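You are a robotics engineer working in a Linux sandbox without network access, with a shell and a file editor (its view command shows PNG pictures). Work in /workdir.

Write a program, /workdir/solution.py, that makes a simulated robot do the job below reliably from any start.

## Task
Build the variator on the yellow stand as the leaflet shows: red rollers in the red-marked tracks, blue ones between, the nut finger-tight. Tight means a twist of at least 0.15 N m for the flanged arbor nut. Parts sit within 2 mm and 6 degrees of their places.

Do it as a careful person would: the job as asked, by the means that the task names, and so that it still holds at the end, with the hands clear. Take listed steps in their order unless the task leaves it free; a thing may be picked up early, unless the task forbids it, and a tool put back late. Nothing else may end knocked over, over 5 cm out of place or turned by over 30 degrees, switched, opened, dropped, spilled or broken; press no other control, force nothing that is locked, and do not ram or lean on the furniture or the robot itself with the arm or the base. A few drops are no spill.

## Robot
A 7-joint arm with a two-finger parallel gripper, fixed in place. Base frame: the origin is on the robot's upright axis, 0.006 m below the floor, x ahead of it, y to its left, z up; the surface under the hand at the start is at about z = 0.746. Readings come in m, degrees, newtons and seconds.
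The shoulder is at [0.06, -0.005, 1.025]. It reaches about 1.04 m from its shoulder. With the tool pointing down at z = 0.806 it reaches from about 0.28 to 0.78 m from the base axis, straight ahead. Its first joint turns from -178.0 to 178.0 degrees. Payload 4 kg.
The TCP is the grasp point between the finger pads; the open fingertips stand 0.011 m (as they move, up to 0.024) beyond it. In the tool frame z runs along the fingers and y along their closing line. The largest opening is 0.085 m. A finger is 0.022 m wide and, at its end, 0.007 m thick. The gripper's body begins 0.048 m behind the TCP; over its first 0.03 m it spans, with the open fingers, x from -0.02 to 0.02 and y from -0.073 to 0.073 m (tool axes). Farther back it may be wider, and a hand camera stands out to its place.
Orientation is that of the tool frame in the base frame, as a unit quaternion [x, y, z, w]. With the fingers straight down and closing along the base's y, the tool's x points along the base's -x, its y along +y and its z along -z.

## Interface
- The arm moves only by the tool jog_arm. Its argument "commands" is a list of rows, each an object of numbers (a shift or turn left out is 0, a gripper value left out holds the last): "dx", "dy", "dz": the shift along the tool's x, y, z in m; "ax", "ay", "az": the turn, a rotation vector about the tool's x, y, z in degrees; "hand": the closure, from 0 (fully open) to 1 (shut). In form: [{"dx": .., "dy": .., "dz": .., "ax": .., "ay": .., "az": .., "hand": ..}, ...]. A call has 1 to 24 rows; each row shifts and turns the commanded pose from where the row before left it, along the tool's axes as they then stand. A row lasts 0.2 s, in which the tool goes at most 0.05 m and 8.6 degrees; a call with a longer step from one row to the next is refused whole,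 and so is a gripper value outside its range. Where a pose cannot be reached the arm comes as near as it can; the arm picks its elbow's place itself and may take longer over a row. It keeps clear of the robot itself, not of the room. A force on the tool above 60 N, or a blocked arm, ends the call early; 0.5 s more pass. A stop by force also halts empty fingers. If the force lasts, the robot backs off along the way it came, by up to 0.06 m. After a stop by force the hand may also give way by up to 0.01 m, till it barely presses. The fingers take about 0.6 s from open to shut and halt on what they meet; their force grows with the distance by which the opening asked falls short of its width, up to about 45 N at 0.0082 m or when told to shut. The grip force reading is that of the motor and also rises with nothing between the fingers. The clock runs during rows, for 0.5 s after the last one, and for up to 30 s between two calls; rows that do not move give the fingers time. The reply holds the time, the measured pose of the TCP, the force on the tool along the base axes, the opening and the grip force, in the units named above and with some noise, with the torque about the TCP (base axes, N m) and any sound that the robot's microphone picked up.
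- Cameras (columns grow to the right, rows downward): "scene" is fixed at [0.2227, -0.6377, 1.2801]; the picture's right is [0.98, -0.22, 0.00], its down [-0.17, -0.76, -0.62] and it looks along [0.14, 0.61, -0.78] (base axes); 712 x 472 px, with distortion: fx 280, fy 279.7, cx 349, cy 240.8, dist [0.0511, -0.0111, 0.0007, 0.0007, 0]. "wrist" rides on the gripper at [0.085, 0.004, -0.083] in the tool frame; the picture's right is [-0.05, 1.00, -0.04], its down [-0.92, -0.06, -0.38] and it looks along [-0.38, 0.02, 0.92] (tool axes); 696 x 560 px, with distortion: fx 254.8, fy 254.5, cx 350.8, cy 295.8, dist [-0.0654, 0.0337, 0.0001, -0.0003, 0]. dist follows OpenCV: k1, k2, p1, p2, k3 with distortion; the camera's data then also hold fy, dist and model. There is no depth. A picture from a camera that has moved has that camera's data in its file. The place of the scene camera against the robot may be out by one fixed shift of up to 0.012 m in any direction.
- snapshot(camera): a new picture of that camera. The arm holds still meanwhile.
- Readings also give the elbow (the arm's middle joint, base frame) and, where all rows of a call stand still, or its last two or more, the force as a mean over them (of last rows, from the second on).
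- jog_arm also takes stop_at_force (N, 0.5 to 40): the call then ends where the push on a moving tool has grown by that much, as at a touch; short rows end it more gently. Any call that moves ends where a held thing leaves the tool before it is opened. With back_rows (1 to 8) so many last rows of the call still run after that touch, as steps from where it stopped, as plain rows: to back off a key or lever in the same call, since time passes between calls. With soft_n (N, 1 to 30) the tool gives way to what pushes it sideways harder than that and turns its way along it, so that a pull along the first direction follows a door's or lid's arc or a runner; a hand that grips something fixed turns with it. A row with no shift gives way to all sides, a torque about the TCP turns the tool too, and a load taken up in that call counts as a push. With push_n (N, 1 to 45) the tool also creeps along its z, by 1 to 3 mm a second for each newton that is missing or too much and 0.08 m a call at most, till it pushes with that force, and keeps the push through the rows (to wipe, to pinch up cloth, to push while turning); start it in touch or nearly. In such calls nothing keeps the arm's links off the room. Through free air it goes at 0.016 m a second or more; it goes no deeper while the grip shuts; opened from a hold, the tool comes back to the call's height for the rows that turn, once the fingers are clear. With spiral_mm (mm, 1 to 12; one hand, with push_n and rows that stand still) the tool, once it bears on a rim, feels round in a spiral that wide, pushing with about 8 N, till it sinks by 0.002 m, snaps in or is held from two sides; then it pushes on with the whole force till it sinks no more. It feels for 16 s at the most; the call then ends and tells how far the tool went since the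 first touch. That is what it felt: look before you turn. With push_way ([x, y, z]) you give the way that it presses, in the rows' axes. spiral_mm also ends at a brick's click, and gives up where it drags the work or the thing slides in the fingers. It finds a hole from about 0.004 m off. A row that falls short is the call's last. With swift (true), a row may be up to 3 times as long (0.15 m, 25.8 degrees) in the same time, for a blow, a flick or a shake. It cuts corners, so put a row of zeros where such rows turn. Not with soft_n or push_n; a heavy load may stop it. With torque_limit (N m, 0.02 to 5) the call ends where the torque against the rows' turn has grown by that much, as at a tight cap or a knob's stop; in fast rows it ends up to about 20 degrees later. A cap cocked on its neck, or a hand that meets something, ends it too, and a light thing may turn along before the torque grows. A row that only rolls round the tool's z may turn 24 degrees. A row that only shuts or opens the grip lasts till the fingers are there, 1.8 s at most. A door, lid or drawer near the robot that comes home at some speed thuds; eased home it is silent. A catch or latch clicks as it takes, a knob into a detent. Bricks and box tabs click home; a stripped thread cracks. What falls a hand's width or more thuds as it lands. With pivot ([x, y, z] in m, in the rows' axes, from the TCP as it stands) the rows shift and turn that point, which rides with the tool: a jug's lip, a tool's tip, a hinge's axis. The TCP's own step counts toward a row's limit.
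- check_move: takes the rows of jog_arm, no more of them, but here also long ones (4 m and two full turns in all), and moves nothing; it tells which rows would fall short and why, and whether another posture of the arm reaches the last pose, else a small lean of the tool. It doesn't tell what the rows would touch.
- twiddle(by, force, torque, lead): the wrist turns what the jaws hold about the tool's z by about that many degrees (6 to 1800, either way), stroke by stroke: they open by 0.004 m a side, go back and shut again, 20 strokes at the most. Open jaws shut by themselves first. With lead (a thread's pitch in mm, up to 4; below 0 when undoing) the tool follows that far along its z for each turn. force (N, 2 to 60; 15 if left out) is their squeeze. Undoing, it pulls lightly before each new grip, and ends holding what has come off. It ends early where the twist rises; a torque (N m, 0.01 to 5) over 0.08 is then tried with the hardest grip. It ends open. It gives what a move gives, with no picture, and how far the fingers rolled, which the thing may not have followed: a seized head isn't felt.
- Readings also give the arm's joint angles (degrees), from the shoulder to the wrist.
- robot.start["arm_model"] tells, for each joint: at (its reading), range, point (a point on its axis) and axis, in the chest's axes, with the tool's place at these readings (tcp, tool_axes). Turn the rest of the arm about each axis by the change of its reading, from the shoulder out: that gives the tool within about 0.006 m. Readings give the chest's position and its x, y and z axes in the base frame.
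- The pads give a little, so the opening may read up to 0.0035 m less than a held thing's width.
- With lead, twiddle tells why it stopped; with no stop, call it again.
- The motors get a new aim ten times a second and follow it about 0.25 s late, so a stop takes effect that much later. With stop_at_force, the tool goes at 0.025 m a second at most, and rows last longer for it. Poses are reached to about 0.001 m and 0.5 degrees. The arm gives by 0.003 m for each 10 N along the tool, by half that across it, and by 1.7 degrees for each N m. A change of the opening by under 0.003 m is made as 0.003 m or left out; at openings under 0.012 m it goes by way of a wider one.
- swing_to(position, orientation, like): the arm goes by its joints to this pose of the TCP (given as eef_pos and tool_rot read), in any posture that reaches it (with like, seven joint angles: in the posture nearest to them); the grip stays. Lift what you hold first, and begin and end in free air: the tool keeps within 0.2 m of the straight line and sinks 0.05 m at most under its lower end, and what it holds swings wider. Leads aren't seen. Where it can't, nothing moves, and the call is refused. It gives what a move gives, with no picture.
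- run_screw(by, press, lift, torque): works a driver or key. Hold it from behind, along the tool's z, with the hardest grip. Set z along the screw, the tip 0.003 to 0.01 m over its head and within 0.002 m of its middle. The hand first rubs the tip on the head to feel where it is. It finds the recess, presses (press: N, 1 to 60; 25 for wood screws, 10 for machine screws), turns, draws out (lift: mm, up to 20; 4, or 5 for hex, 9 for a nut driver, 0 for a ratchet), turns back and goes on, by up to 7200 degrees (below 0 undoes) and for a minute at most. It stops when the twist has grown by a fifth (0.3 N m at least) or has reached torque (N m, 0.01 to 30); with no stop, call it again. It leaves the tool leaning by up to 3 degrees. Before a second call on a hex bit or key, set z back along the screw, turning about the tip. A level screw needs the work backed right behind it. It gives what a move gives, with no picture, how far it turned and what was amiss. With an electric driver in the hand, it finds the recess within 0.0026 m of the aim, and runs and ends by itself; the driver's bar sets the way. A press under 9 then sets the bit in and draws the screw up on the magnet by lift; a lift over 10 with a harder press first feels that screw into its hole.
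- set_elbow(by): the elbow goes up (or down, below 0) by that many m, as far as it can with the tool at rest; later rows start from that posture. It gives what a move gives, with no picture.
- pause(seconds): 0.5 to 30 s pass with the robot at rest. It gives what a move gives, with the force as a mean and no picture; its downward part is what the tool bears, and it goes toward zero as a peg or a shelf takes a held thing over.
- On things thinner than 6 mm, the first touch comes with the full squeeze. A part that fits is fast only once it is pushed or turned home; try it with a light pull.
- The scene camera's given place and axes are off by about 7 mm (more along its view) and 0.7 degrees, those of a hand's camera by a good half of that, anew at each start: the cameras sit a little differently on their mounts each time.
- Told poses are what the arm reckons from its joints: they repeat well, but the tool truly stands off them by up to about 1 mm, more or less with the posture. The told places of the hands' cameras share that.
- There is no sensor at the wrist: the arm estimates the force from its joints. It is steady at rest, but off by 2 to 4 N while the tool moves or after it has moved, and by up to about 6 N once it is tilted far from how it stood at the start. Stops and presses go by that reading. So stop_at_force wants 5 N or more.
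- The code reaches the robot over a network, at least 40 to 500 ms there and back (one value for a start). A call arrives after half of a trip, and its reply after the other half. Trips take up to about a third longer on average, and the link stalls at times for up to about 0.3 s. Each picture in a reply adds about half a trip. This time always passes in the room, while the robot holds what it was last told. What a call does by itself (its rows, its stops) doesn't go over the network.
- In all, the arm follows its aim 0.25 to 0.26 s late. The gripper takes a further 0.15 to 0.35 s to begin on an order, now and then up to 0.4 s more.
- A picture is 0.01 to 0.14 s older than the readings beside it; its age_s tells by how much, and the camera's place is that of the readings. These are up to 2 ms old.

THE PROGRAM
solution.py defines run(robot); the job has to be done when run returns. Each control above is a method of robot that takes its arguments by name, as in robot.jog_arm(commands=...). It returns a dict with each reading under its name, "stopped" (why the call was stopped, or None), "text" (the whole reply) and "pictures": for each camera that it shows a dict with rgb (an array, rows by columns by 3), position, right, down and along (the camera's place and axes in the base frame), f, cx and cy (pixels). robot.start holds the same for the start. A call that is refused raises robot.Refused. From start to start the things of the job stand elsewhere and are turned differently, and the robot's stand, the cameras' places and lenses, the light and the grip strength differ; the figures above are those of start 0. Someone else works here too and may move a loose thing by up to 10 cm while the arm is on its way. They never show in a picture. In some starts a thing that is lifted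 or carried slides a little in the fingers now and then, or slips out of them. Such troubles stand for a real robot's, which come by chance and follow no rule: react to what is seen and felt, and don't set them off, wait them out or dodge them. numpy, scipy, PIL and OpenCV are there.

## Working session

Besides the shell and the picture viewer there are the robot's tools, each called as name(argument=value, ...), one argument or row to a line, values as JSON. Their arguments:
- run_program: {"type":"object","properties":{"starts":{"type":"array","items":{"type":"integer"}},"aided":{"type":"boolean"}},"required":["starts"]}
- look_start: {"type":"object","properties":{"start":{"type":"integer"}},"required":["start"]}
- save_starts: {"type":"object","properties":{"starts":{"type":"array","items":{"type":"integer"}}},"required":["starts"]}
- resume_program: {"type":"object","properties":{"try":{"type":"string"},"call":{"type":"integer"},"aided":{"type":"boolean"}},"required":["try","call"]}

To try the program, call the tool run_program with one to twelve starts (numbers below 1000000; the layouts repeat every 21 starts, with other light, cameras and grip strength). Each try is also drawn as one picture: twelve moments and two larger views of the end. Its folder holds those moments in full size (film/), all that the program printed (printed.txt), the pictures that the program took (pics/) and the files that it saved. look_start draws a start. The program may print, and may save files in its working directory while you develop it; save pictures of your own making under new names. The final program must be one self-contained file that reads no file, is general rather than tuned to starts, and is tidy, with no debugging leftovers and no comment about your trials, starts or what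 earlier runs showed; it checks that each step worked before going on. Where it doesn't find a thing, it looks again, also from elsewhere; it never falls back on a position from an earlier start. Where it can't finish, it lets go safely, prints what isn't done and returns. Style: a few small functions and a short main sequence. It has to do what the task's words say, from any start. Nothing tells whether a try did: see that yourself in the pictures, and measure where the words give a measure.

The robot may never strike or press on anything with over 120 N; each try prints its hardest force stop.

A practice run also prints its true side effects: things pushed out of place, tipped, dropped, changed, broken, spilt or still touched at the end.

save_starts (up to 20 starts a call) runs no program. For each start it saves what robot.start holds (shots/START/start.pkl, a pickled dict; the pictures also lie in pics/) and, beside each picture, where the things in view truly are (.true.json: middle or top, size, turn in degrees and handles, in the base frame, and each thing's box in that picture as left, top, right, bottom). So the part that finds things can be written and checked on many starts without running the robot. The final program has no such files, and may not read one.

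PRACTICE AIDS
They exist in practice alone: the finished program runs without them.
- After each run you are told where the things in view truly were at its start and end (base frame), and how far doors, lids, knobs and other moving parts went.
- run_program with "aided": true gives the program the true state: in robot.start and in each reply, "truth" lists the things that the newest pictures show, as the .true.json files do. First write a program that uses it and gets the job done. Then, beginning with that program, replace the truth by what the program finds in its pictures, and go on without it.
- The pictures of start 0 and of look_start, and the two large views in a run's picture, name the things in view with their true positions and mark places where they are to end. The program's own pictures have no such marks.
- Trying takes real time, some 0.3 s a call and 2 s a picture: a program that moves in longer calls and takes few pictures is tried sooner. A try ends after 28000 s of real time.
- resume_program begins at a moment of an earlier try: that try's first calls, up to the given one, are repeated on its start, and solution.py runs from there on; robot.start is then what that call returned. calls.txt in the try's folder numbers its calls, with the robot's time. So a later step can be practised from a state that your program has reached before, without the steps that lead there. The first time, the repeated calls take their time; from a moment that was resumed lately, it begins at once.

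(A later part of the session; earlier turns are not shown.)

```bash
cd /workdir && cat src/g_bench.py
```

```text
# ---------------------------------------------------------------- planning

Grasp = namedtuple("Grasp", "thing tool width usual")


def bites(hold, flat):
    """The fingers' tilts, each with how far they then stand aside of the hold and reach past it.

    A thin part that lies flat can only be pinched with their corners.
    """
    for tilt in (-20, 20) if flat else (*range(-30, 31, 5), 45, 60):
        sin, cos = abs(np.sin(np.radians(tilt))) + 1e-6, np.cos(np.radians(tilt))
        aside = np.clip(11 - (hold.room - hold.depth * cos) / sin, 0, 6.5)
        depth = min(hold.depth, (hold.room - (11 - aside) * sin) / cos)
        yield (tilt, 9.1, 2.9) if flat else (tilt, aside, depth)


def grasps(thing, table):
    """All ways to take the part, with the fingers closing as nearly level as they can."""
    part, axis = thing.shape, thing.pose[:3, 2]
    flat = part.height < 3 and axis[2] > 0.99 and thing.pose[2, 3] < table + 13
    for hold in part.kind.holds:
        width, centre = hold.width * part.size, carry(thing.pose, hold.height * part.size * Z)
        lines = part.spins[:, :3, :3] @ hold.axis
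        lines = np.unique(np.vstack([lines, -lines]).round(6), axis=0) @ thing.pose[:3, :3].T
        for line in lines[np.abs(lines[:, 2]) < min(np.abs(lines[:, 2]).min() + 0.15, 0.55)]:
            side = unit(np.cross(axis if axis[2] > 0.7 else Z, line))
            straight = shift(*centre)
            straight[:3, :3] = np.c_[side, line, np.cross(side, line)]
            for tilt, aside, depth in bites(hold, flat):
                tool = straight @ turn(tilt * Y) @ shift(np.sign(tilt) * aside, 0, depth - fingertip(width))
                yield Grasp(thing, tool, width, hold is part.kind.holds[0])


def sits_in(thing, seat):
    """Whether the thing lies in this seat, as nearly as a picture can tell."""
    by = middle(thing) - middle(Thing(thing.shape, seat))
    return length(by[:2]) < 5 and by[2] < 2.2 and thing.pose[:3, 2] @ seat[:3, 2] > 0.98


class Bench:
    """What is known to be on the table, and which moves that leaves room for."""

    def __init__(self, eye):
        self.arm, self.wrist = eye.arm, Shape(WRIST)
        stand, self.views = survey(eye)
        self.foot, self.size = stand.pose[:3, 3], stand.shape.size
        self.leaflet = find_leaflet(self.views, self.foot, self.arm.outward(self.foot))
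        self.parts = [Part(kind, self.size) for kind in KINDS]
        self.built, self.loose, self.bumps, self.blanks = [stand], [], [], []
        self.face = self.red_track = None
        for part in sorted(self.parts, key=lambda part: -part.radius - part.height):
            self.note(self.look_for(part, self.views, self.foot, 560), CREDIBLE)

    def things(self):
        return self.built + self.loose

    def missing(self, part):
        return sum(thing.shape is part for thing in self.things()) < part.kind.count

    def spots(self, centre, radius):
        """Where a part may lie about this place: on the table, a board, a peg or a large thing."""
        table = self.foot[2]
        layers = [around(centre, radius, 2, table + np.array([0, 9, 18]))]
        layers += [around(middle(thing), 60, 2, np.arange(table + 27, outline(thing)[:, 2].max(), 9))
                   for thing in self.built[:1] + self.loose if is_large(thing.shape)]
        spots = np.vstack([layer.reshape(-1, 3) for layer in layers])
        across, behind = (spots @ axis[:3] + axis[3] for axis in inv(self.leaflet)[:2])
        return spots[(np.abs(behind + 170) < 330) & ((np.abs(across) > 215) | (behind < 0))]

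    def plausibility(self, thing):
        """A sighting's score, less if it lies on something known or where a close look showed nothing."""
        score, centre = thing.score, middle(thing)
        for others, axes in ((self.built, 3), (self.loose, 2)):
            for other in others:
                gap = middle(other) - centre
                if length(gap[:axes]) < min(thing.shape.radius, other.shape.radius, 15):
                    return 0
                if length(gap[:2]) < other.shape.radius:
                    score = 0.75 * thing.score
        return score * 0.85 ** sum(length(centre - blank) < 12 for blank in self.blanks)

    def note(self, sightings, least):
        """Take the best of these sightings for the parts that are missing."""
        for thing in sorted(sightings, key=self.plausibility, reverse=True):
            if self.missing(thing.shape) and self.plausibility(thing) > least:
                self.loose.append(thing)

    def look_for(self, part, views, centre, radius, seats=()):
        """Sightings of such parts about this place, other than in these seats; the clear ones are noted."""
        spots, sightings = self.spots(centre, radius), []
        for rest in part.kind.rests:
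            if self.missing(part):
                roughs = candidates(part, views, spots, part.aspects(rest, 30), 4 + 2 * part.kind.count)
                found = [pinpoint(rough, views, [rest]) for rough in roughs]
                sightings += [thing for thing in found if not any(sits_in(thing, seat) for seat in seats)
                              and sum(view.shows(outline(thing), part).mean() for view in views) > 1.2]
                self.note(sightings, CERTAIN)
        return sightings

    def forget(self, thing):
        self.loose = [other for other in self.loose if other is not thing]

    def register(self, views):
        """Bring the poses of the built parts into line with these close views."""
        def moved(by):
            return [Thing(thing.shape, nudged(thing.pose, by)) for thing in self.built]

        def scene(by):
            return [(view, thing) for view in views for thing in moved(by) if is_large(thing.shape)]

        self.built = moved(fit(scene, (1, 1, 1)))

    def follow_spin(self, views):
        """See how far the movable face, with all that is on it, has spun about the arbor."""
        def spun_by(angle, things):
            spin = shift(*self.foot) @ turn(angle * Z) @ shift(*-self.foot)
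            return [Thing(thing.shape, spin @ thing.pose) for thing in things]

        upper = self.built[self.face:]
        marks = [thing for thing in upper if thing.shape.kind.name in ("ramp plate", "slide guide")] or upper[:1]
        angle = max(range(-15, 16), key=lambda by: sum(likeness(mark, views) for mark in spun_by(by, marks)))
        face, *others = spun_by(angle, upper)
        self.built[self.face:] = refined(face, views, (1, 1, 0.5, 0.01, 0.01, 0.5)), *others

    def add(self, thing, views):
        """Count the part as built in. The movable face shows which tracks are marked red."""
        def redness(angle):
            marks = carry(thing.pose, [self.size * carry(turn((angle + third) * Z), [38, 0, 12])
                                       for third in (0, 120, 240)])
            return sum(tone(sample(view.rgb, view.pixels(marks)))[:, 0].sum() for view in views)

        if thing.shape.kind.prisms is MOVABLE:
            self.face, self.red_track = len(self.built), max((30, 90), key=redness)
        self.built.append(thing)

    def confirm(self, part, views, least):
        """Whether the views show one more such part in its seat; if so, it counts as built in."""
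        angles = range(0, part.kind.period if part.kind.name in ("movable face", "nut") else 1, 5)
        for seat in self.seats(part):
            home = best_spin(Thing(part, seat), views, angles, (2, 2, 0.3, 0.1, 0.1, 3))
            spots = around(seat[:3, 3], 4, 1, seat[2, 3] + np.arange(12))
            free = leaning(*candidates(part, views, spots, [attitude(home.pose)]), views)
            if home.score > least and (sits_in(free, seat) or free.score < home.score + 0.1):
                self.add(home, views)
                return True
        return False

    def seats(self, part, held=False):
        """The vacant poses for the part in the variator; a held roller keeps the fingers off the hub."""
        kind, size = part.kind, self.size
        if kind.count == 1 and kind.prisms is not RAMP:
            pose = self.built[0].pose @ shift(z=kind.seat * size)
            if kind.prisms is MOVABLE:
                pose[:2, 3] = middle(self.built[-1])[:2]
            return [pose]
        face = self.built[self.face]
        pose = face.pose @ shift(z=(kind.seat - face.shape.kind.seat) * size)
        if kind.prisms is RAMP:
            return [pose]
        if kind.prisms is GUIDE:
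            ways = [shift(45.4 * size)]
        else:
            track = turn((self.red_track + (0 if kind.name == "red roller" else 60)) * Z)
            ways = [track @ shift((26.3 + 2.5 * held) * size) @ turn(side * X) @ shift(z=-7 * size) for side in (90, -90)]
        seats = [Thing(part, pose @ turn(third * Z) @ way) for third in (0, 120, 240) for way in ways]
        taken = [middle(thing) for thing in self.built if thing.shape is part]
        return [seat.pose for seat in seats if all(length(middle(seat) - place) > 20 for place in taken)]

    def clearings(self, part):
        """Plain, empty places beside the stand, the best first."""
        def clutter(spot):
            patch = around(spot, part.radius + 14, 2, [spot[2] + 5])
            edges = [length(sample(v.slant, v.pixels(patch))).mean() for v in nearest(self.views, spot)]
            return np.mean(edges) + sum(length(middle(thing) - spot) < thing.shape.radius + part.radius + 35
                                        for thing in self.loose)

        spots = self.foot + np.c_[circle(110 + part.radius, 24), np.zeros(24)]
        return sorted(spots[np.abs(length((spots - self.arm.shoulder)[:, :2]) - 510) < 170], key=clutter)[:3]

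    def is_free(self, tool, opening, things):
        """Whether the hand can be there, clear of the table, the leaflet and these things."""
        sheet = carry(self.leaflet @ turn(60 * X), lattice(range(-228, 229, 6), range(24, 310, 6), [4]))
        points = np.vstack([sheet.reshape(-1, 3), *self.bumps, *map(outline, things)])
        return all(carry(tool, shape.points)[:, 2].min() > self.foot[2] + clearance
                   and not shape.contains(carry(inv(tool), points)).any()
                   for shape, clearance in ((hand(round(opening)), -9), (self.wrist, 12)))

    def ways(self, goals, held, slant, rise, things):
        """Tool poses that put the held part in one of these poses from this height, the best first."""
        tools = (np.array(goals)[:, None] @ held.shape.spins @ inv(held.pose)).reshape(-1, 4, 4)
        tools = tools[(-tools[:, 2, 2] > np.cos(np.radians(slant))) & (np.abs(tools[:, 2, 1]) < 0.12)]
        return (tool for tool in sorted(tools, key=self.arm.effort)
                if self.arm.reaches(tool) and self.arm.reaches(nudged(tool, rise * Z))
                and self.is_free(tool, 40, things))

    def headroom(self, part):
        """How far over its seat the part is clear of the arbor."""
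        return self.built[0].shape.height - part.kind.seat * self.size + (18 if part.kind.prisms is ROLLER else 12)

    def way_to_seat(self, held):
        part = held.shape
        return next(self.ways(self.seats(part, True), held, part.kind.slant, self.headroom(part), []), None)

    def way_to_table(self, held, rests, spots):
        ways = (tool for rest in rests if rest is not LEANING for spot in spots for tool in self.ways(
            shift(*spot) @ held.shape.aspects(rest, 15), held, 65, 30, self.things()))
        return next(ways, None)

    def serves(self, grasp, rest, spots):
        """Whether a part so taken can be laid down in this rest or, with none given, be built in."""
        held = Thing(grasp.thing.shape, inv(grasp.tool) @ grasp.thing.pose)
        if rest is None:
            return grasp.usual and self.way_to_seat(held) is not None
        return self.way_to_table(held, [rest], spots) is not None

    def choose_grasp(self, things, like=None):
        """The best grasp to build in one of these like parts or, failing that, to lay it down better."""
        def cost(grasp):
            change = 0 if like is None else length(difference(grasp.tool, like.tool)[1])
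            return self.arm.effort(grasp.tool) + change / 10

        part, spots = things[0].shape, self.clearings(things[0].shape)
        options = sorted((grasp for thing in things for grasp in grasps(thing, self.foot[2])), key=cost)
        for neighbours in (self.things(), []):
            for rest in (None, *part.kind.rests):
                for grasp in options:
                    if (self.arm.reaches(grasp.tool) and self.arm.reaches(nudged(grasp.tool, 30 * Z))
                            and self.is_free(grasp.tool, grasp.width + 7, [grasp.thing, *neighbours])
                            and self.serves(grasp, rest, spots)):
                        return grasp
        self.bumps.clear()
        raise NoWay("there is no way to take it")
```

```bash
cd /workdir && cat src/h_build.py
```

```text
# ---------------------------------------------------------------- handling

PECKS = [(0, 0), (0, 0), *circle(0.8, 2), *circle(1.7, 2), *spun(circle(0.9, 4), 45),
         *circle(2.7, 2), *spun(circle(1.8, 4), 45)]


class Fitter:
    """Moves the parts. held is the part in the hand, with its pose in the tool frame."""

    def __init__(self, arm):
        self.arm, self.eye = arm, Eye(arm)
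        self.bench = Bench(self.eye)
        self.held = self.origin = None

    def aloft(self, pose):
        """The pose, at a height where the hand clears all that is on the table."""
        lowest = min(pose[2, 3], outline(Thing(self.bench.wrist, pose))[:, 2].min() + 20)
        return self.arm.drawn_in(nudged(pose, (self.bench.foot[2] + 200 - lowest) * Z))

    def rise(self):
        above = self.aloft(self.arm.aim)
        if above[2, 3] > self.arm.pose[2, 3] + 5:
            self.arm.move(above)

    def fly_over(self, pose):
        self.rise()
        self.arm.travel(self.aloft(pose))

    def stepped_back(self, tool, rise, back=60, aside=0):
        """A pose above the tool's from which the camera looks more nearly straight down on its work."""
        pose = self.arm.drawn_in(nudged(tool, carry(turn(heading(tool[:, 0]) * Z), [-back, aside, rise])))
        return pose if self.bench.is_free(pose, 60, self.bench.things()) else self.arm.drawn_in(nudged(tool, (rise + 30) * Z))

    def look(self):
        held = [Thing(self.held.shape, self.arm.pose @ self.held.pose)] if self.arm.load else []
        return self.eye.look(self.bench.built + held)

    def look_round(self, target, distance=320):
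        """Views of the target from three sides."""
        self.rise()
        self.arm.grip(85)
        views = [self.eye.look_at(target + np.r_[aside, 0], distance) for aside in circle(70, 3)]
        for view in views:
            view.blockers += self.bench.built
        return views

    def seek(self, part):
        """Find a part again: under the hand first, then by the stand, all over the table and in its seat."""
        bench, seats = self.bench, self.bench.seats(part)
        centre = np.r_[self.arm.pose[:2, 3], bench.foot[2]]
        sightings = bench.look_for(part, self.look_round(centre), centre, 180, seats)
        if bench.missing(part):
            close = self.look_round(bench.foot + 80 * Z, 220)
            sightings += bench.look_for(part, close, bench.foot, 180, seats)
            if bench.missing(part):
                bench.views = close + self.eye.tour(bench.foot)
                sightings += bench.look_for(part, bench.views, bench.foot, 620, seats)
            if bench.missing(part) and not bench.confirm(part, close, CREDIBLE):
                bench.note(sightings, CREDIBLE)

    def inspect(self, grasp):
        """Bring the open fingers close over a part, and see from two sides how it lies."""
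        arm, thing = self.arm, grasp.thing
        viewpoint = self.stepped_back(grasp.tool, 55, aside=45)
        self.fly_over(viewpoint)
        arm.grip(grasp.width + 7)
        arm.move(viewpoint)
        views = [self.look()]
        seen = pinpoint(thing, views, thing.shape.kind.rests)
        if seen.score > CREDIBLE:
            arm.move(arm.drawn_in(nudged(grasp.tool, 45 * Z)))
            arm.feel(nudged(grasp.tool, 22 * Z), speed=25)
            views.append(self.look())
            seen = pinpoint(thing, views, thing.shape.kind.rests)
        if seen.score < (CREDIBLE + CERTAIN) / 2 or likeness(seen, views[-1:]) < FAINT:
            self.bench.blanks.append(middle(thing))
            raise Trouble("it is not where it was seen")
        return seen

    def approach(self, things):
        """Go to one of these parts; gives a grasp that suits the way it lies."""
        bench, first = self.bench, things[0]
        try:
            grasp = bench.choose_grasp(things)
            bench.forget(grasp.thing)
        except NoWay:
            bench.forget(first)
            bench.blanks.append(middle(first))
            grasp = bench.choose_grasp([pinpoint(first, self.look_round(middle(first)), first.shape.kind.rests)])
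        for _ in range(4):
            planned, grasp = grasp, bench.choose_grasp([self.inspect(grasp)], grasp)
            if length(difference(grasp.tool, planned.tool)[1]) < 25 and grasp.width == planned.width:
                return grasp
        raise Trouble("it is not clear how it lies")

    def pick(self, grasp):
        """Take the part and lift it."""
        arm, bench = self.arm, self.bench
        arm.move(nudged(grasp.tool, 18 * Z))
        if arm.feel(grasp.tool, speed=14) > (6 if grasp.thing.shape.height < 3 else 3):
            tips = lattice([-8, 0, 8], np.array([-1, 1]) * (arm.opening / 2 + 3), [fingertip(arm.opening)])
            bench.bumps.append(carry(arm.pose, tips).reshape(-1, 3))
            bench.loose.append(grasp.thing)
            raise Trouble("something is in the way of the fingers")
        arm.grip(grasp.width - 10)
        if abs(arm.opening - grasp.width) > 2.5:
            arm.grip(max(arm.opening, grasp.width) + 7)
            raise Trouble("the fingers missed it")
        arm.load, self.origin = arm.opening, arm.pose
        self.held = Thing(grasp.thing.shape, inv(grasp.tool) @ grasp.thing.pose)
        self.held.pose[:3, 3] -= carry(inv(grasp.tool), arm.pose[:3, 3]) * [1, 0, 1]
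        bench.bumps.clear()
        arm.move(nudged(arm.aim, 30 * Z), speed=60)

    def check_hold(self, view):
        """See how the part sits in the fingers, as it may have slid. Only a large one shows its distance."""
        part, pose, line = self.held.shape, view.tool @ self.held.pose, view.tool[:3, 1]
        steady = refined(Thing(part, pose), [view], (1, 0.3, 0.3, 0.5, 2, 1), view.tool)
        ray, span = unit(pose[:3, 3] - view.pose[:3, 3]), np.arange(-9, 9.1, 0.5)
        spots = pose[:3, 3] + lattice(span, span if is_large(part) else [0]) @ [np.cross(ray, line), ray]
        attitudes = [turn(tilt * line) @ attitude(pose) @ turn(spin * Z)
                     for tilt in range(-21, 22, 3) for spin in range(-6, 7, 2)]
        slid = refined(*candidates(part, [view], spots, attitudes), [view], (1, 0.5, 1, 1, 5, 2), view.tool)
        moved = slid.score > steady.score + 0.1 or length(difference(steady.pose, pose)[0]) > 1.3
        self.held = Thing(part, inv(view.tool) @ (slid if moved else steady).pose)

    def line_up(self):
        """Bring the held part over its seat; gives the tool's pose for that seat."""
        arm, bench, part = self.arm, self.bench, self.held.shape
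        tool = bench.way_to_seat(self.held)
        if tool is None or abs(arm.load - part.kind.holds[0].width * part.size) > 2.5:
            raise Trouble("it cannot be built in as it is held")
        hover = nudged(tool, bench.headroom(part) * Z)
        self.fly_over(self.stepped_back(hover, 40))
        views = [self.look()]
        arm.move(hover, speed=80)
        views.append(self.look())
        bench.register(views)
        if bench.face:
            bench.follow_spin(views)
        if part.kind.count == 1:
            self.check_hold(views[1])
        tools = (np.array(bench.seats(part, True))[:, None] @ part.spins @ inv(self.held.pose)).reshape(-1, 4, 4)
        tool = min(tools, key=lambda option: sum(map(length, difference(option, tool))))
        if length(lean(-tool[:3, 2])) > 1.5 * part.kind.slant:
            raise Trouble("it has turned in the fingers")
        return tool

    def insert(self, tool):
        """Lower the held part into its fit, trying close by where it catches."""
        arm, part = self.arm, self.held.shape
        goal = nudged(tool, part.kind.proud * part.size * Z)
        goal[2, 3] = max(goal[2, 3], outline(self.bench.built[0])[:, 2].max() - PALM + 3)
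        short = arm.pose[2, 3] - goal[2, 3] - 4
        for aside in PECKS:
            aim = nudged(goal, goal[:3, :2] @ aside * [1, 1, 0])
            arm.move(nudged(aim, (short + 4) * Z), speed=30)
            short = arm.feel(nudged(aim, -2 * Z)) - 2
            if short < 2.5:
                return
        arm.move(nudged(tool, self.bench.headroom(part) * Z), speed=40)
        raise Trouble("it does not go in")

    def tighten(self):
        """Run the nut down its thread until the twist is well above finger-tight."""
        self.arm.load = 0
        for _ in range(6):
            stopped = self.arm.call("twiddle", by=1800, force=15, torque=0.4, lead=1.25 * float(self.bench.size))
            if stopped and "rose to the torque" in stopped:
                return
        raise Trouble("it does not become tight")

    def release(self):
        """Let go of the seated part, and see that it stays in its seat."""
        arm, part = self.arm, self.held.shape
        if arm.load:
            arm.grip(arm.load + 4)
        arm.move(nudged(arm.aim, 25 * Z), speed=60)
        views = [self.look()]
        arm.move(arm.drawn_in(nudged(arm.aim, max(self.bench.headroom(part) - 25, 0) * Z)))
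        for viewpoint in [self.stepped_back(arm.aim, 10, *way) for way in ((45, 35), (100, -35))]:
            arm.move(viewpoint)
            views.append(self.look())
        if not self.bench.confirm(part, views, FAINT):
            raise Trouble("it does not lie in its seat")

    def lay_down(self):
        """Set the held part down beside the stand, on its usual face if the hand can turn that far."""
        arm, bench, part = self.arm, self.bench, self.held.shape
        tool = bench.way_to_table(self.held, part.kind.rests, bench.clearings(part))
        tool = self.origin if tool is None else tool
        self.fly_over(tool)
        arm.move(arm.drawn_in(nudged(tool, 55 * Z)))
        arm.feel(nudged(tool, 8 * Z), speed=25)
        arm.feel(nudged(tool, -3 * Z))
        bench.loose.append(Thing(part, arm.pose @ self.held.pose))
        arm.grip(arm.load + 7)
        arm.move(nudged(arm.aim, 30 * Z), speed=60)

    def attempt(self, part):
        """One try at building in a part of this kind, from wherever the last one left off."""
        if self.arm.load:
            self.lay_down()
        if self.bench.missing(part):
            self.seek(part)
        things = [thing for thing in self.bench.loose if thing.shape is part]
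        if things:
            self.pick(self.approach(things))
            self.insert(self.line_up())
            if part.kind.prisms is NUT:
                self.tighten()
            self.release()

    def install(self, part):
        """Build in all parts of this kind, taking them anew or looking for them as need be."""
        reason = "it is not to be found"
        for _ in range(8 + 2 * part.kind.count):
            try:
                self.attempt(part)
            except Trouble as trouble:
                reason = trouble
            if sum(thing.shape is part for thing in self.bench.built) == part.kind.count:
                return
        raise Trouble(f"{part.kind.name}: {reason}")

    def withdraw(self):
        """Put down whatever is still held, and lift the hand clear."""
        if self.arm.load:
            with suppress(Trouble):
                self.lay_down()
        with suppress(Trouble):
            self.rise()


def run(robot):
    steps = [kind.name for kind in KINDS]
    try:
        fitter = Fitter(Arm(robot))
        try:
            for part in fitter.bench.parts:
                fitter.install(part)
                steps.pop(0)
        finally:
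            fitter.withdraw()
        print("The variator is built and its nut is tight.")
    except Trouble as trouble:
        print(f"Stopped ({trouble}). Not done: {', '.join(steps)}.")
```

```bash
cd /workdir && cat src/a_geo.py src/b_shapes.py src/c_vision.py
```

```text
"""Builds the scooter variator on its stand, guided by the wrist camera and by touch.

Lengths are in mm and angles in degrees; a pose is a 4 x 4 matrix in the base frame.
"""
from collections import namedtuple
from contextlib import suppress
from functools import lru_cache

import cv2
import numpy as np
from numpy.linalg import inv
from scipy.spatial.transform import Rotation

X, Y, Z = np.eye(3)


class Trouble(Exception):
    """A step did not work."""


class NoWay(Trouble):
    """The arm cannot make a move."""


# ---------------------------------------------------------------- geometry

def shift(x=0.0, y=0.0, z=0.0):
    pose = np.eye(4)
    pose[:3, 3] = x, y, z
    return pose


def turn(vector):
    pose = np.eye(4)
    pose[:3, :3] = cv2.Rodrigues(np.radians(np.asarray(vector, float)))[0]
    return pose


def nudged(pose, by=(0, 0, 0), about=(0, 0, 0)):
    """The pose shifted, and turned about its own origin, along the base axes."""
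    result = turn(about) @ pose
    result[:3, 3] = pose[:3, 3] + by
    return result


def attitude(pose):
    return nudged(pose, -pose[:3, 3])


def carry(pose, points):
    return np.asarray(points, float) @ pose[:3, :3].T + pose[:3, 3]


def difference(goal, pose):
    """The shift and the turn, along the base axes, that lead from pose to goal."""
    rotation = Rotation.from_matrix(goal[:3, :3] @ pose[:3, :3].T)
    return goal[:3, 3] - pose[:3, 3], rotation.as_rotvec(degrees=True)


def length(vector):
    return np.linalg.norm(vector, axis=-1)


def unit(vector):
    return vector / np.maximum(length(vector), 1e-9)[..., None]


def heading(vector):
    return np.degrees(np.arctan2(vector[1], vector[0]))


def wrapped(angle, period=360):
    return (angle + period / 2) % period - period / 2


def lean(axis):
    """The shortest turn that takes the upright to this axis."""
    return unit(np.cross(Z, axis)) * np.degrees(np.arccos(np.clip(axis[2], -1, 1)))


def lattice(*axes):
    return np.stack(np.meshgrid(*axes, indexing="ij"), -1).astype(float)


def around(centre, radius, step, heights):
    """A grid of points about a place, at each of these heights."""
    span = np.arange(-(radius // step), radius // step + 1) * step
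    return lattice(centre[0] + span, centre[1] + span, heights)


# ---------------------------------------------------------------- shapes

Prism = namedtuple("Prism", "outline low high bore", defaults=[0])
Thing = namedtuple("Thing", "shape pose score", defaults=[0.0])


def circle(radius, corners=40):
    angles = np.arange(corners) * 2 * np.pi / corners
    return radius * np.c_[np.cos(angles), np.sin(angles)]


def box(x0, x1, y0, y1):
    return np.array([[x0, y0], [x1, y0], [x1, y1], [x0, y1]], float)


def spun(outline, angle):
    return outline @ turn(angle * Z)[:2, :2].T


def prism_edges(outline, low, high, spacing):
    """Points on a prism's edges: place, direction, and the normals of the two faces there."""
    corners = np.c_[outline, np.zeros(len(outline))]
    sides = np.roll(corners, -1, 0) - corners
    normals = np.cross(unit(sides), Z)

    def spread(extent):
        count = max(1, round(extent / spacing))
        return (np.arange(count) + 0.5) / count

    for corner, side, normal, before in zip(corners, sides, normals, np.roll(normals, 1, 0)):
        for share in spread(length(side)):
            yield corner + share * side + high * Z, unit(side), normal, Z
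            yield corner + share * side + low * Z, unit(side), normal, -Z
        for share in spread(high - low) if high - low > spacing else ():
            yield corner + (low + share * (high - low)) * Z, Z, normal, before


class Shape:
    """A solid made of upright prisms, with its origin in the middle of its foot.

    clarity is the share of its edges that stand out in a picture.
    """

    def __init__(self, prisms, size=1.0, clarity=0.8):
        self.size, self.clarity = size, clarity
        prisms = [Prism(*(size * np.asarray(value) for value in p)) for p in prisms]
        corners = np.array([(*xy, z) for p in prisms for xy in p.outline for z in p[1:3]])
        self.low, self.high = corners.min(0), corners.max(0)
        self.radius, self.height = length(corners[:, :2]).max(), self.high[2]
        self.cell = 0.4 if self.radius < 20 else 1.0
        self.origin = self.low - 2 * self.cell
        self.solid = np.zeros(((self.high - self.origin) / self.cell + 3).astype(int), bool)
        edges = []
        for prism in prisms:
            outlines = [prism.outline] + ([circle(prism.bore)[::-1]] if prism.bore else [])
            for outline in outlines:
                edges += prism_edges(outline, prism.low, prism.high, 4 * self.cell)
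            self.fill(outlines, prism.low, prism.high)
        self.points, self.directions, self.left, self.right = np.array(edges).swapaxes(0, 1)
        self.sharp = (self.left * self.right).sum(1) < 0.8
        inside = np.random.default_rng(0).choice(np.flatnonzero(self.solid == self.solid.max()), 40)
        self.body = np.transpose(np.unravel_index(inside, self.solid.shape)) * self.cell + self.origin

    def fill(self, outlines, low, high):
        layer = np.zeros(self.solid.shape[:2], np.uint8)
        cells = [(o - self.origin[:2])[:, ::-1] / self.cell for o in outlines]
        cv2.fillPoly(layer, [c.round().astype(np.int32) for c in cells], 1)
        core = cv2.erode(layer, np.ones((3, 3), np.uint8)) > 0
        first, last = np.round((np.array([low, high]) - self.origin[2]) / self.cell).astype(int)
        self.solid[:, :, first + 1:max(last, first + 2)] |= core[:, :, None]

    def resembles(self, rgb):
        """How well each colour suits the shape, from 0 to 1."""
        return np.ones(rgb.shape[:-1])

    def facing(self, eye):
        """For each edge point, whether the face on its left, and that on its right, is turned to the eye."""
        return [((eye - self.points) * normals).sum(1) > 0 for normals in (self.left, self.right)]

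    def telling(self, edges, pose, eye):
        """The sets of these edges by which the shape may be recognised, the likeliest first."""
        return [edges]

    def contains(self, points):
        cells = np.round((points - self.origin) / self.cell).astype(int)
        cells = np.clip(cells, 0, np.array(self.solid.shape) - 1)
        return self.solid[cells[..., 0], cells[..., 1], cells[..., 2]]

    def hides(self, points, eye):
        """Whether the solid stands between each point and the eye."""
        rays = unit(eye - points) + 1e-9
        walls = (np.array([self.low, self.high])[:, None] - points) / rays
        enter, leave = np.maximum(walls.min(0).max(1), 0), walls.max(0).min(1)
        hidden = enter < leave
        steps = np.linspace(enter[hidden], leave[hidden], 60)[..., None]
        hidden[hidden] = self.contains(points[hidden] + steps * rays[hidden]).any(0)
        return hidden


def fingertip(opening):
    """How far the fingertips stand beyond the TCP at this opening."""
    return np.sqrt(57.5 ** 2 - (opening / 2 - 5.6) ** 2) - 32.8


@lru_cache
def hand(opening):
    """The room that the gripper takes up, in the tool frame."""
    tip, inner = fingertip(opening), opening / 2
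    finger = [(box(-13, 13, inner - 1.5, inner + 9), tip - 39, tip + 1.5),
              (box(-10, 10, inner + 2, inner + 17), tip - 36, tip - 8),
              (box(-22, 22, min(inner - 2, 14), inner + 34), tip - 66, tip - 36)]
    return Shape([Prism(spun(outline, angle), low, high)
                  for outline, low, high in finger for angle in (0, 180)]
                 + [Prism(box(-22, 22, -75, 75), -90, 2 - PALM)])


PALM = 48
WRIST = [Prism(circle(45), -150, -78), Prism(circle(68), -230, -150), Prism(box(40, 112, -42, 42), -170, -62)]
STAND = [Prism(box(-70, 70, -65, 65), 0, 12), Prism(circle(16), 12, 29.5),
         Prism(circle(6.5), 30, 106.5), Prism(circle(5.85), 106.5, 121.5)]
FINNED = [Prism(circle(56, 80), 7.5, 9.7), Prism(circle(15), 20.5, 29, 6.8)]
SHIM = [Prism(circle(16), 0, 1.2, 7.6)]
BOSS = [Prism(circle(12), 0, 39, 7.5)]
MOVABLE = [Prism(circle(17.5), 8, 36.3, 13.6), Prism(circle(13.6), 0, 36.3, 12.3),
           Prism(circle(56, 60), 11.4, 13.4, 15.5), Prism(circle(51.3, 60), 13.4, 24, 48.3),
           *(Prism(spun(box(43, 51, -2.4, 2.4), angle), 14, 39.2) for angle in (0, 120, 240)),
           *(Prism(spun(box(17, 47, y, y + 2.2), angle), 11, 20.3)
             for angle in range(30, 360, 60) for y in (-9.8, 7.6))]
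ROLLER = [Prism(circle(8.8), 0, 14, 5.5)]
NOTCHED = np.vstack([box(39.3, 51.6, -6.4, 6.4)[[1, 0, 3, 2]], circle(52, 72)[2:23]])
RAMP = [Prism(np.vstack([spun(NOTCHED, angle) for angle in (0, 120, 240)]), 0, 2.8),
        Prism(circle(21), 2.8, 12.8, 7.4)]
GUIDE = [Prism(np.array([[-5.7, -w], [5.7, -w], [5.7, -2.8], [-2.6, -2.8],
                         [-2.6, 2.8], [5.7, 2.8], [5.7, w], [-5.7, w]]), low, high)
         for w, low, high in ((6, 0, 4), (8, 4, 14))]
COLLAR = [Prism(circle(13), 0, 12, 7.5)]
WASHER = [Prism(circle(14), 0, 2, 6.6)]
NUT = [Prism(circle(12.2), 0, 1.8, 8), Prism(circle(10.9, 6), 0, 12.8, 6.1)]


# ---------------------------------------------------------------- pictures

def camera_pose(picture):
    pose = shift(*np.multiply(picture["position"], 1000))
    axes = np.array([picture["right"], picture["down"], picture["along"]]).T
    pose[:3, :3] = Rotation.from_matrix(axes).as_matrix()
    return pose


def sample(image, pixels):
    """The image's values at these pixels, zero outside it."""
    flat = np.asarray(pixels, np.float32).reshape(-1, 2)
    rows = np.resize(flat, (len(flat) // 256 + 1, 256, 2))
    values = cv2.remap(image, rows, None, cv2.INTER_LINEAR).reshape(-1, *image.shape[2:])
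    return np.float32(values[:len(flat)]).reshape(np.shape(pixels)[:-1] + image.shape[2:])


class View:
    """A picture with its camera's pose, its edges and the known things that block it."""

    def __init__(self, picture, pose, blockers=()):
        self.picture, self.pose, self.blockers = picture, pose, list(blockers)
        self.focal = np.array([picture["f"], picture.get("fy", picture["f"])])
        self.centre = np.array([picture["cx"], picture["cy"]])
        self.distortion = picture.get("dist", np.zeros(5))
        self.rgb = np.ascontiguousarray(picture["rgb"], np.uint8)
        soft = cv2.GaussianBlur(16 * np.sqrt(self.rgb.astype(np.float32) + 4), (0, 0), 0.7)
        dx, dy = cv2.Scharr(soft, -1, 1, 0), cv2.Scharr(soft, -1, 0, 1)
        xx, yy, xy = (dx * dx).sum(2), (dy * dy).sum(2), (dx * dy).sum(2)
        self.dx, self.dy = dx.astype(np.int16), dy.astype(np.int16)
        self.grain = float(3 * np.sqrt(np.quantile(xx + yy, 0.3)) + 64)
        self.slant = np.dstack([xx - yy, 2 * xy]) / (xx + yy + self.grain ** 2)[..., None]

    def pixels(self, points):
        local = (points - self.pose[:3, 3]) @ self.pose[:3, :3]
        flat = local[..., :2] / np.maximum(local[..., 2:], 1)
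        k1, k2, p1, p2, k3 = self.distortion
        r2 = np.minimum((flat ** 2).sum(-1, keepdims=True), 4)
        bent = flat * (1 + r2 * (k1 + r2 * (k2 + r2 * k3)) + 2 * flat @ [[p2], [p1]])
        return (bent + r2 * [p2, p1]) * self.focal + self.centre

    def shows(self, points, owner=None):
        """Whether each point is in the picture, and behind no blocker other than its owner."""
        pixels, eye = self.pixels(points), self.pose[:3, 3]
        shown = ((pixels > 3) & (pixels < np.array(self.rgb.shape[1::-1]) - 4)).all(-1)
        shown &= unit(points - eye) @ self.pose[:3, 2] > 0.55
        for thing in self.blockers:
            if thing.shape is not owner:
                back = inv(thing.pose)
                shown[shown] = ~thing.shape.hides(carry(back, points[shown]), carry(back, eye))
        return shown

    def visible_edges(self, thing):
        """The numbers of the thing's edge points that this view should show."""
        shape, eye = thing.shape, carry(inv(thing.pose), self.pose[:3, 3])
        left, right = shape.facing(eye)
        edges = np.flatnonzero(np.where(shape.sharp, left | right, left != right))
        edges = edges[self.shows(carry(thing.pose, shape.points[edges]), shape)]
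        just_outside = shape.points + (shape.left + shape.right) * shape.cell / 4
        return edges[~shape.hides(just_outside[edges], eye)]

    def telling_edges(self, thing):
        return thing.shape.telling(self.visible_edges(thing), thing.pose, self.pose[:3, 3])

    def trace(self, thing, edges):
        """The pixels of these edge points, and the edges' normals in the picture."""
        points = thing.shape.points[edges]
        ends = np.array([points, points + thing.shape.directions[edges] / 10])
        pixels, ahead = self.pixels(carry(thing.pose, ends))
        return pixels, unit(ahead - pixels)[:, ::-1] * [1, -1]

    def support(self, pixels, normals):
        """How many of these edge points the picture bears out; edges that all run one way count little."""
        slants = np.c_[normals ** 2 @ [1, -1], 2 * normals.prod(1)]
        votes = (sample(self.slant, pixels) * slants).sum(-1)
        return votes.sum(-1) - 1.4 * length(votes @ (slants - slants.sum(0) / max(len(slants), 1)))

    def snap_to_edges(self, pixels, normals, reach):
        """The nearby edge along each normal, and how clear it is."""
        steps = np.arange(-2 * reach - 1, 2 * reach + 1.1, 0.5)
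        line = pixels[:, None] + steps[:, None] * normals[:, None]
        nx, ny = normals.T[..., None, None]
        slope = length(sample(self.dx, line) * nx + sample(self.dy, line) * ny)
        before, here, after = slope[:, :-4], slope[:, 2:-2], slope[:, 4:]
        peaks = (here >= slope[:, 1:-3]) & (here > slope[:, 3:-1])
        merit = peaks * np.sqrt(here) * np.exp(-0.5 * (steps[2:-2] / reach) ** 2)
        best = np.arange(len(pixels)), merit.argmax(1)
        bend = np.maximum(2 * here - before - after, 1e-3)[best]
        offset = steps[2:-2][best[1]] + np.clip((after - before)[best] / bend / 2, -0.5, 0.5)
        clarity = peaks[best] * here[best] ** 2 / (here[best] ** 2 + self.grain ** 2)
        return pixels + offset[:, None] * normals, clarity


def fit(scene, spread, reaches=(3, 2, 1.5, 1, 1)):
    """The numbers for which scene(numbers), a list of (view, thing), lies on the pictures' edges.

    spread tells how far from zero each number may be expected to lie.
    """
    numbers, spread = np.zeros(len(spread)), np.asarray(spread, float)
    for reach in reaches:
        matches = []
        for view, thing in scene(numbers * spread):
            edges = view.visible_edges(thing)
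            pixels, normals = view.trace(thing, edges)
            matches.append((edges, normals, *view.snap_to_edges(pixels, normals, reach)))

        def misses(trial):
            return np.concatenate([
                ((view.pixels(carry(thing.pose, thing.shape.points[edges])) - found) * normals).sum(1)
                for (view, thing), (edges, normals, found, _) in zip(scene(trial * spread), matches)])

        clarity = np.concatenate([match[3] for match in matches])
        miss, prior = misses(numbers), np.eye(len(numbers))
        slopes = np.array([(misses(numbers + 0.01 * row) - miss) / 0.01 for row in prior])
        step = np.zeros_like(numbers)
        for _ in range(5):
            weighted = slopes * clarity / (1 + ((miss + step @ slopes) / (0.5 * reach)) ** 2)
            step = -np.linalg.solve(weighted @ slopes.T + prior, weighted @ miss + numbers)
        numbers = numbers + step
    return numbers * spread


def nearest(views, point):
    """The few views that show the point best."""
    showing = [view for view in views if view.shows(point[None])[0]]
    return sorted(showing or views, key=lambda view: length(view.pose[:3, 3] - point))[:4]


def likeness(thing, views):
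    """How well the pictures show the thing's edges and colour where they belong; about 1 is usual."""
    def tally(view):
        tallies = [(view.support(*view.trace(thing, edges)), len(edges)) for edges in view.telling_edges(thing)]
        return max(tallies, key=lambda pair: pair[0] / (pair[1] + 5))

    shape, body = thing.shape, carry(thing.pose, thing.shape.body)
    support, count = np.sum([tally(view) for view in views], 0)
    colours = np.concatenate([sample(v.rgb, v.pixels(body[v.shows(body, shape)])) for v in views])
    return support / (count + 10) / shape.clarity * shape.resembles(colours.sum(0) / max(len(colours), 1))


def refined(thing, views, spread=(3, 3, 3, 5, 5, 10), axes=np.eye(4)):
    """The thing fitted to the pictures; spread is its freedom along and about these axes."""
    def moved(numbers):
        by, about = numbers.reshape(2, 3) @ axes[:3, :3].T
        return Thing(thing.shape, nudged(thing.pose, by, about))

    result = moved(fit(lambda numbers: [(view, moved(numbers)) for view in views], spread))
    return result._replace(score=likeness(result, views))


def search(shape, views, spots, attitudes):
    """A quick likeness of the shape for each attitude at each of these spots, which lie close together."""
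    centre = spots.mean(0)
    things = [Thing(shape, shift(*centre) @ attitude) for attitude in attitudes]
    views = [(v, (v.pixels(spots) - v.pixels(centre))[:, None]) for v in nearest(views, centre)]
    body = carry(things[0].pose, shape.body[:12])
    suits = shape.resembles(np.median([sample(view.rgb, view.pixels(body) + offsets).mean(1)
                                       for view, offsets in views], 0))
    votes, counts = np.zeros((len(things), len(spots))), np.full((len(things), 1), 30)
    likely = suits > 0.5
    for row, thing in enumerate(things if likely.any() else ()):
        for view, offsets in views:
            edges = view.telling_edges(thing)[0]
            pixels, normals = view.trace(thing, edges[::len(edges) // 70 + 1])
            votes[row, likely] += view.support(pixels + offsets[likely], normals)
            counts[row] += len(pixels)
    return votes / counts * suits


def candidates(shape, views, spots, attitudes, count=1):
    """The likeliest poses of the shape among these spots and attitudes, the best first."""
    spots = spots.reshape(-1, 3)
    scores, rows = np.zeros(len(spots)), np.zeros(len(spots), int)
    patches = (spots[:, :2] - spots[:, :2].min(0)) // 60 @ [1, 1000]
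    for patch in np.unique(patches):
        here = np.flatnonzero(patches == patch)
        table = search(shape, views, spots[here], attitudes)
        scores[here], rows[here] = table.max(0), table.argmax(0)
    for _ in range(count):
        top = scores.argmax()
        yield Thing(shape, shift(*spots[top]) @ attitudes[rows[top]], scores[top])
        scores[length(spots[:, :2] - spots[top, :2]) < shape.radius] = -1
```

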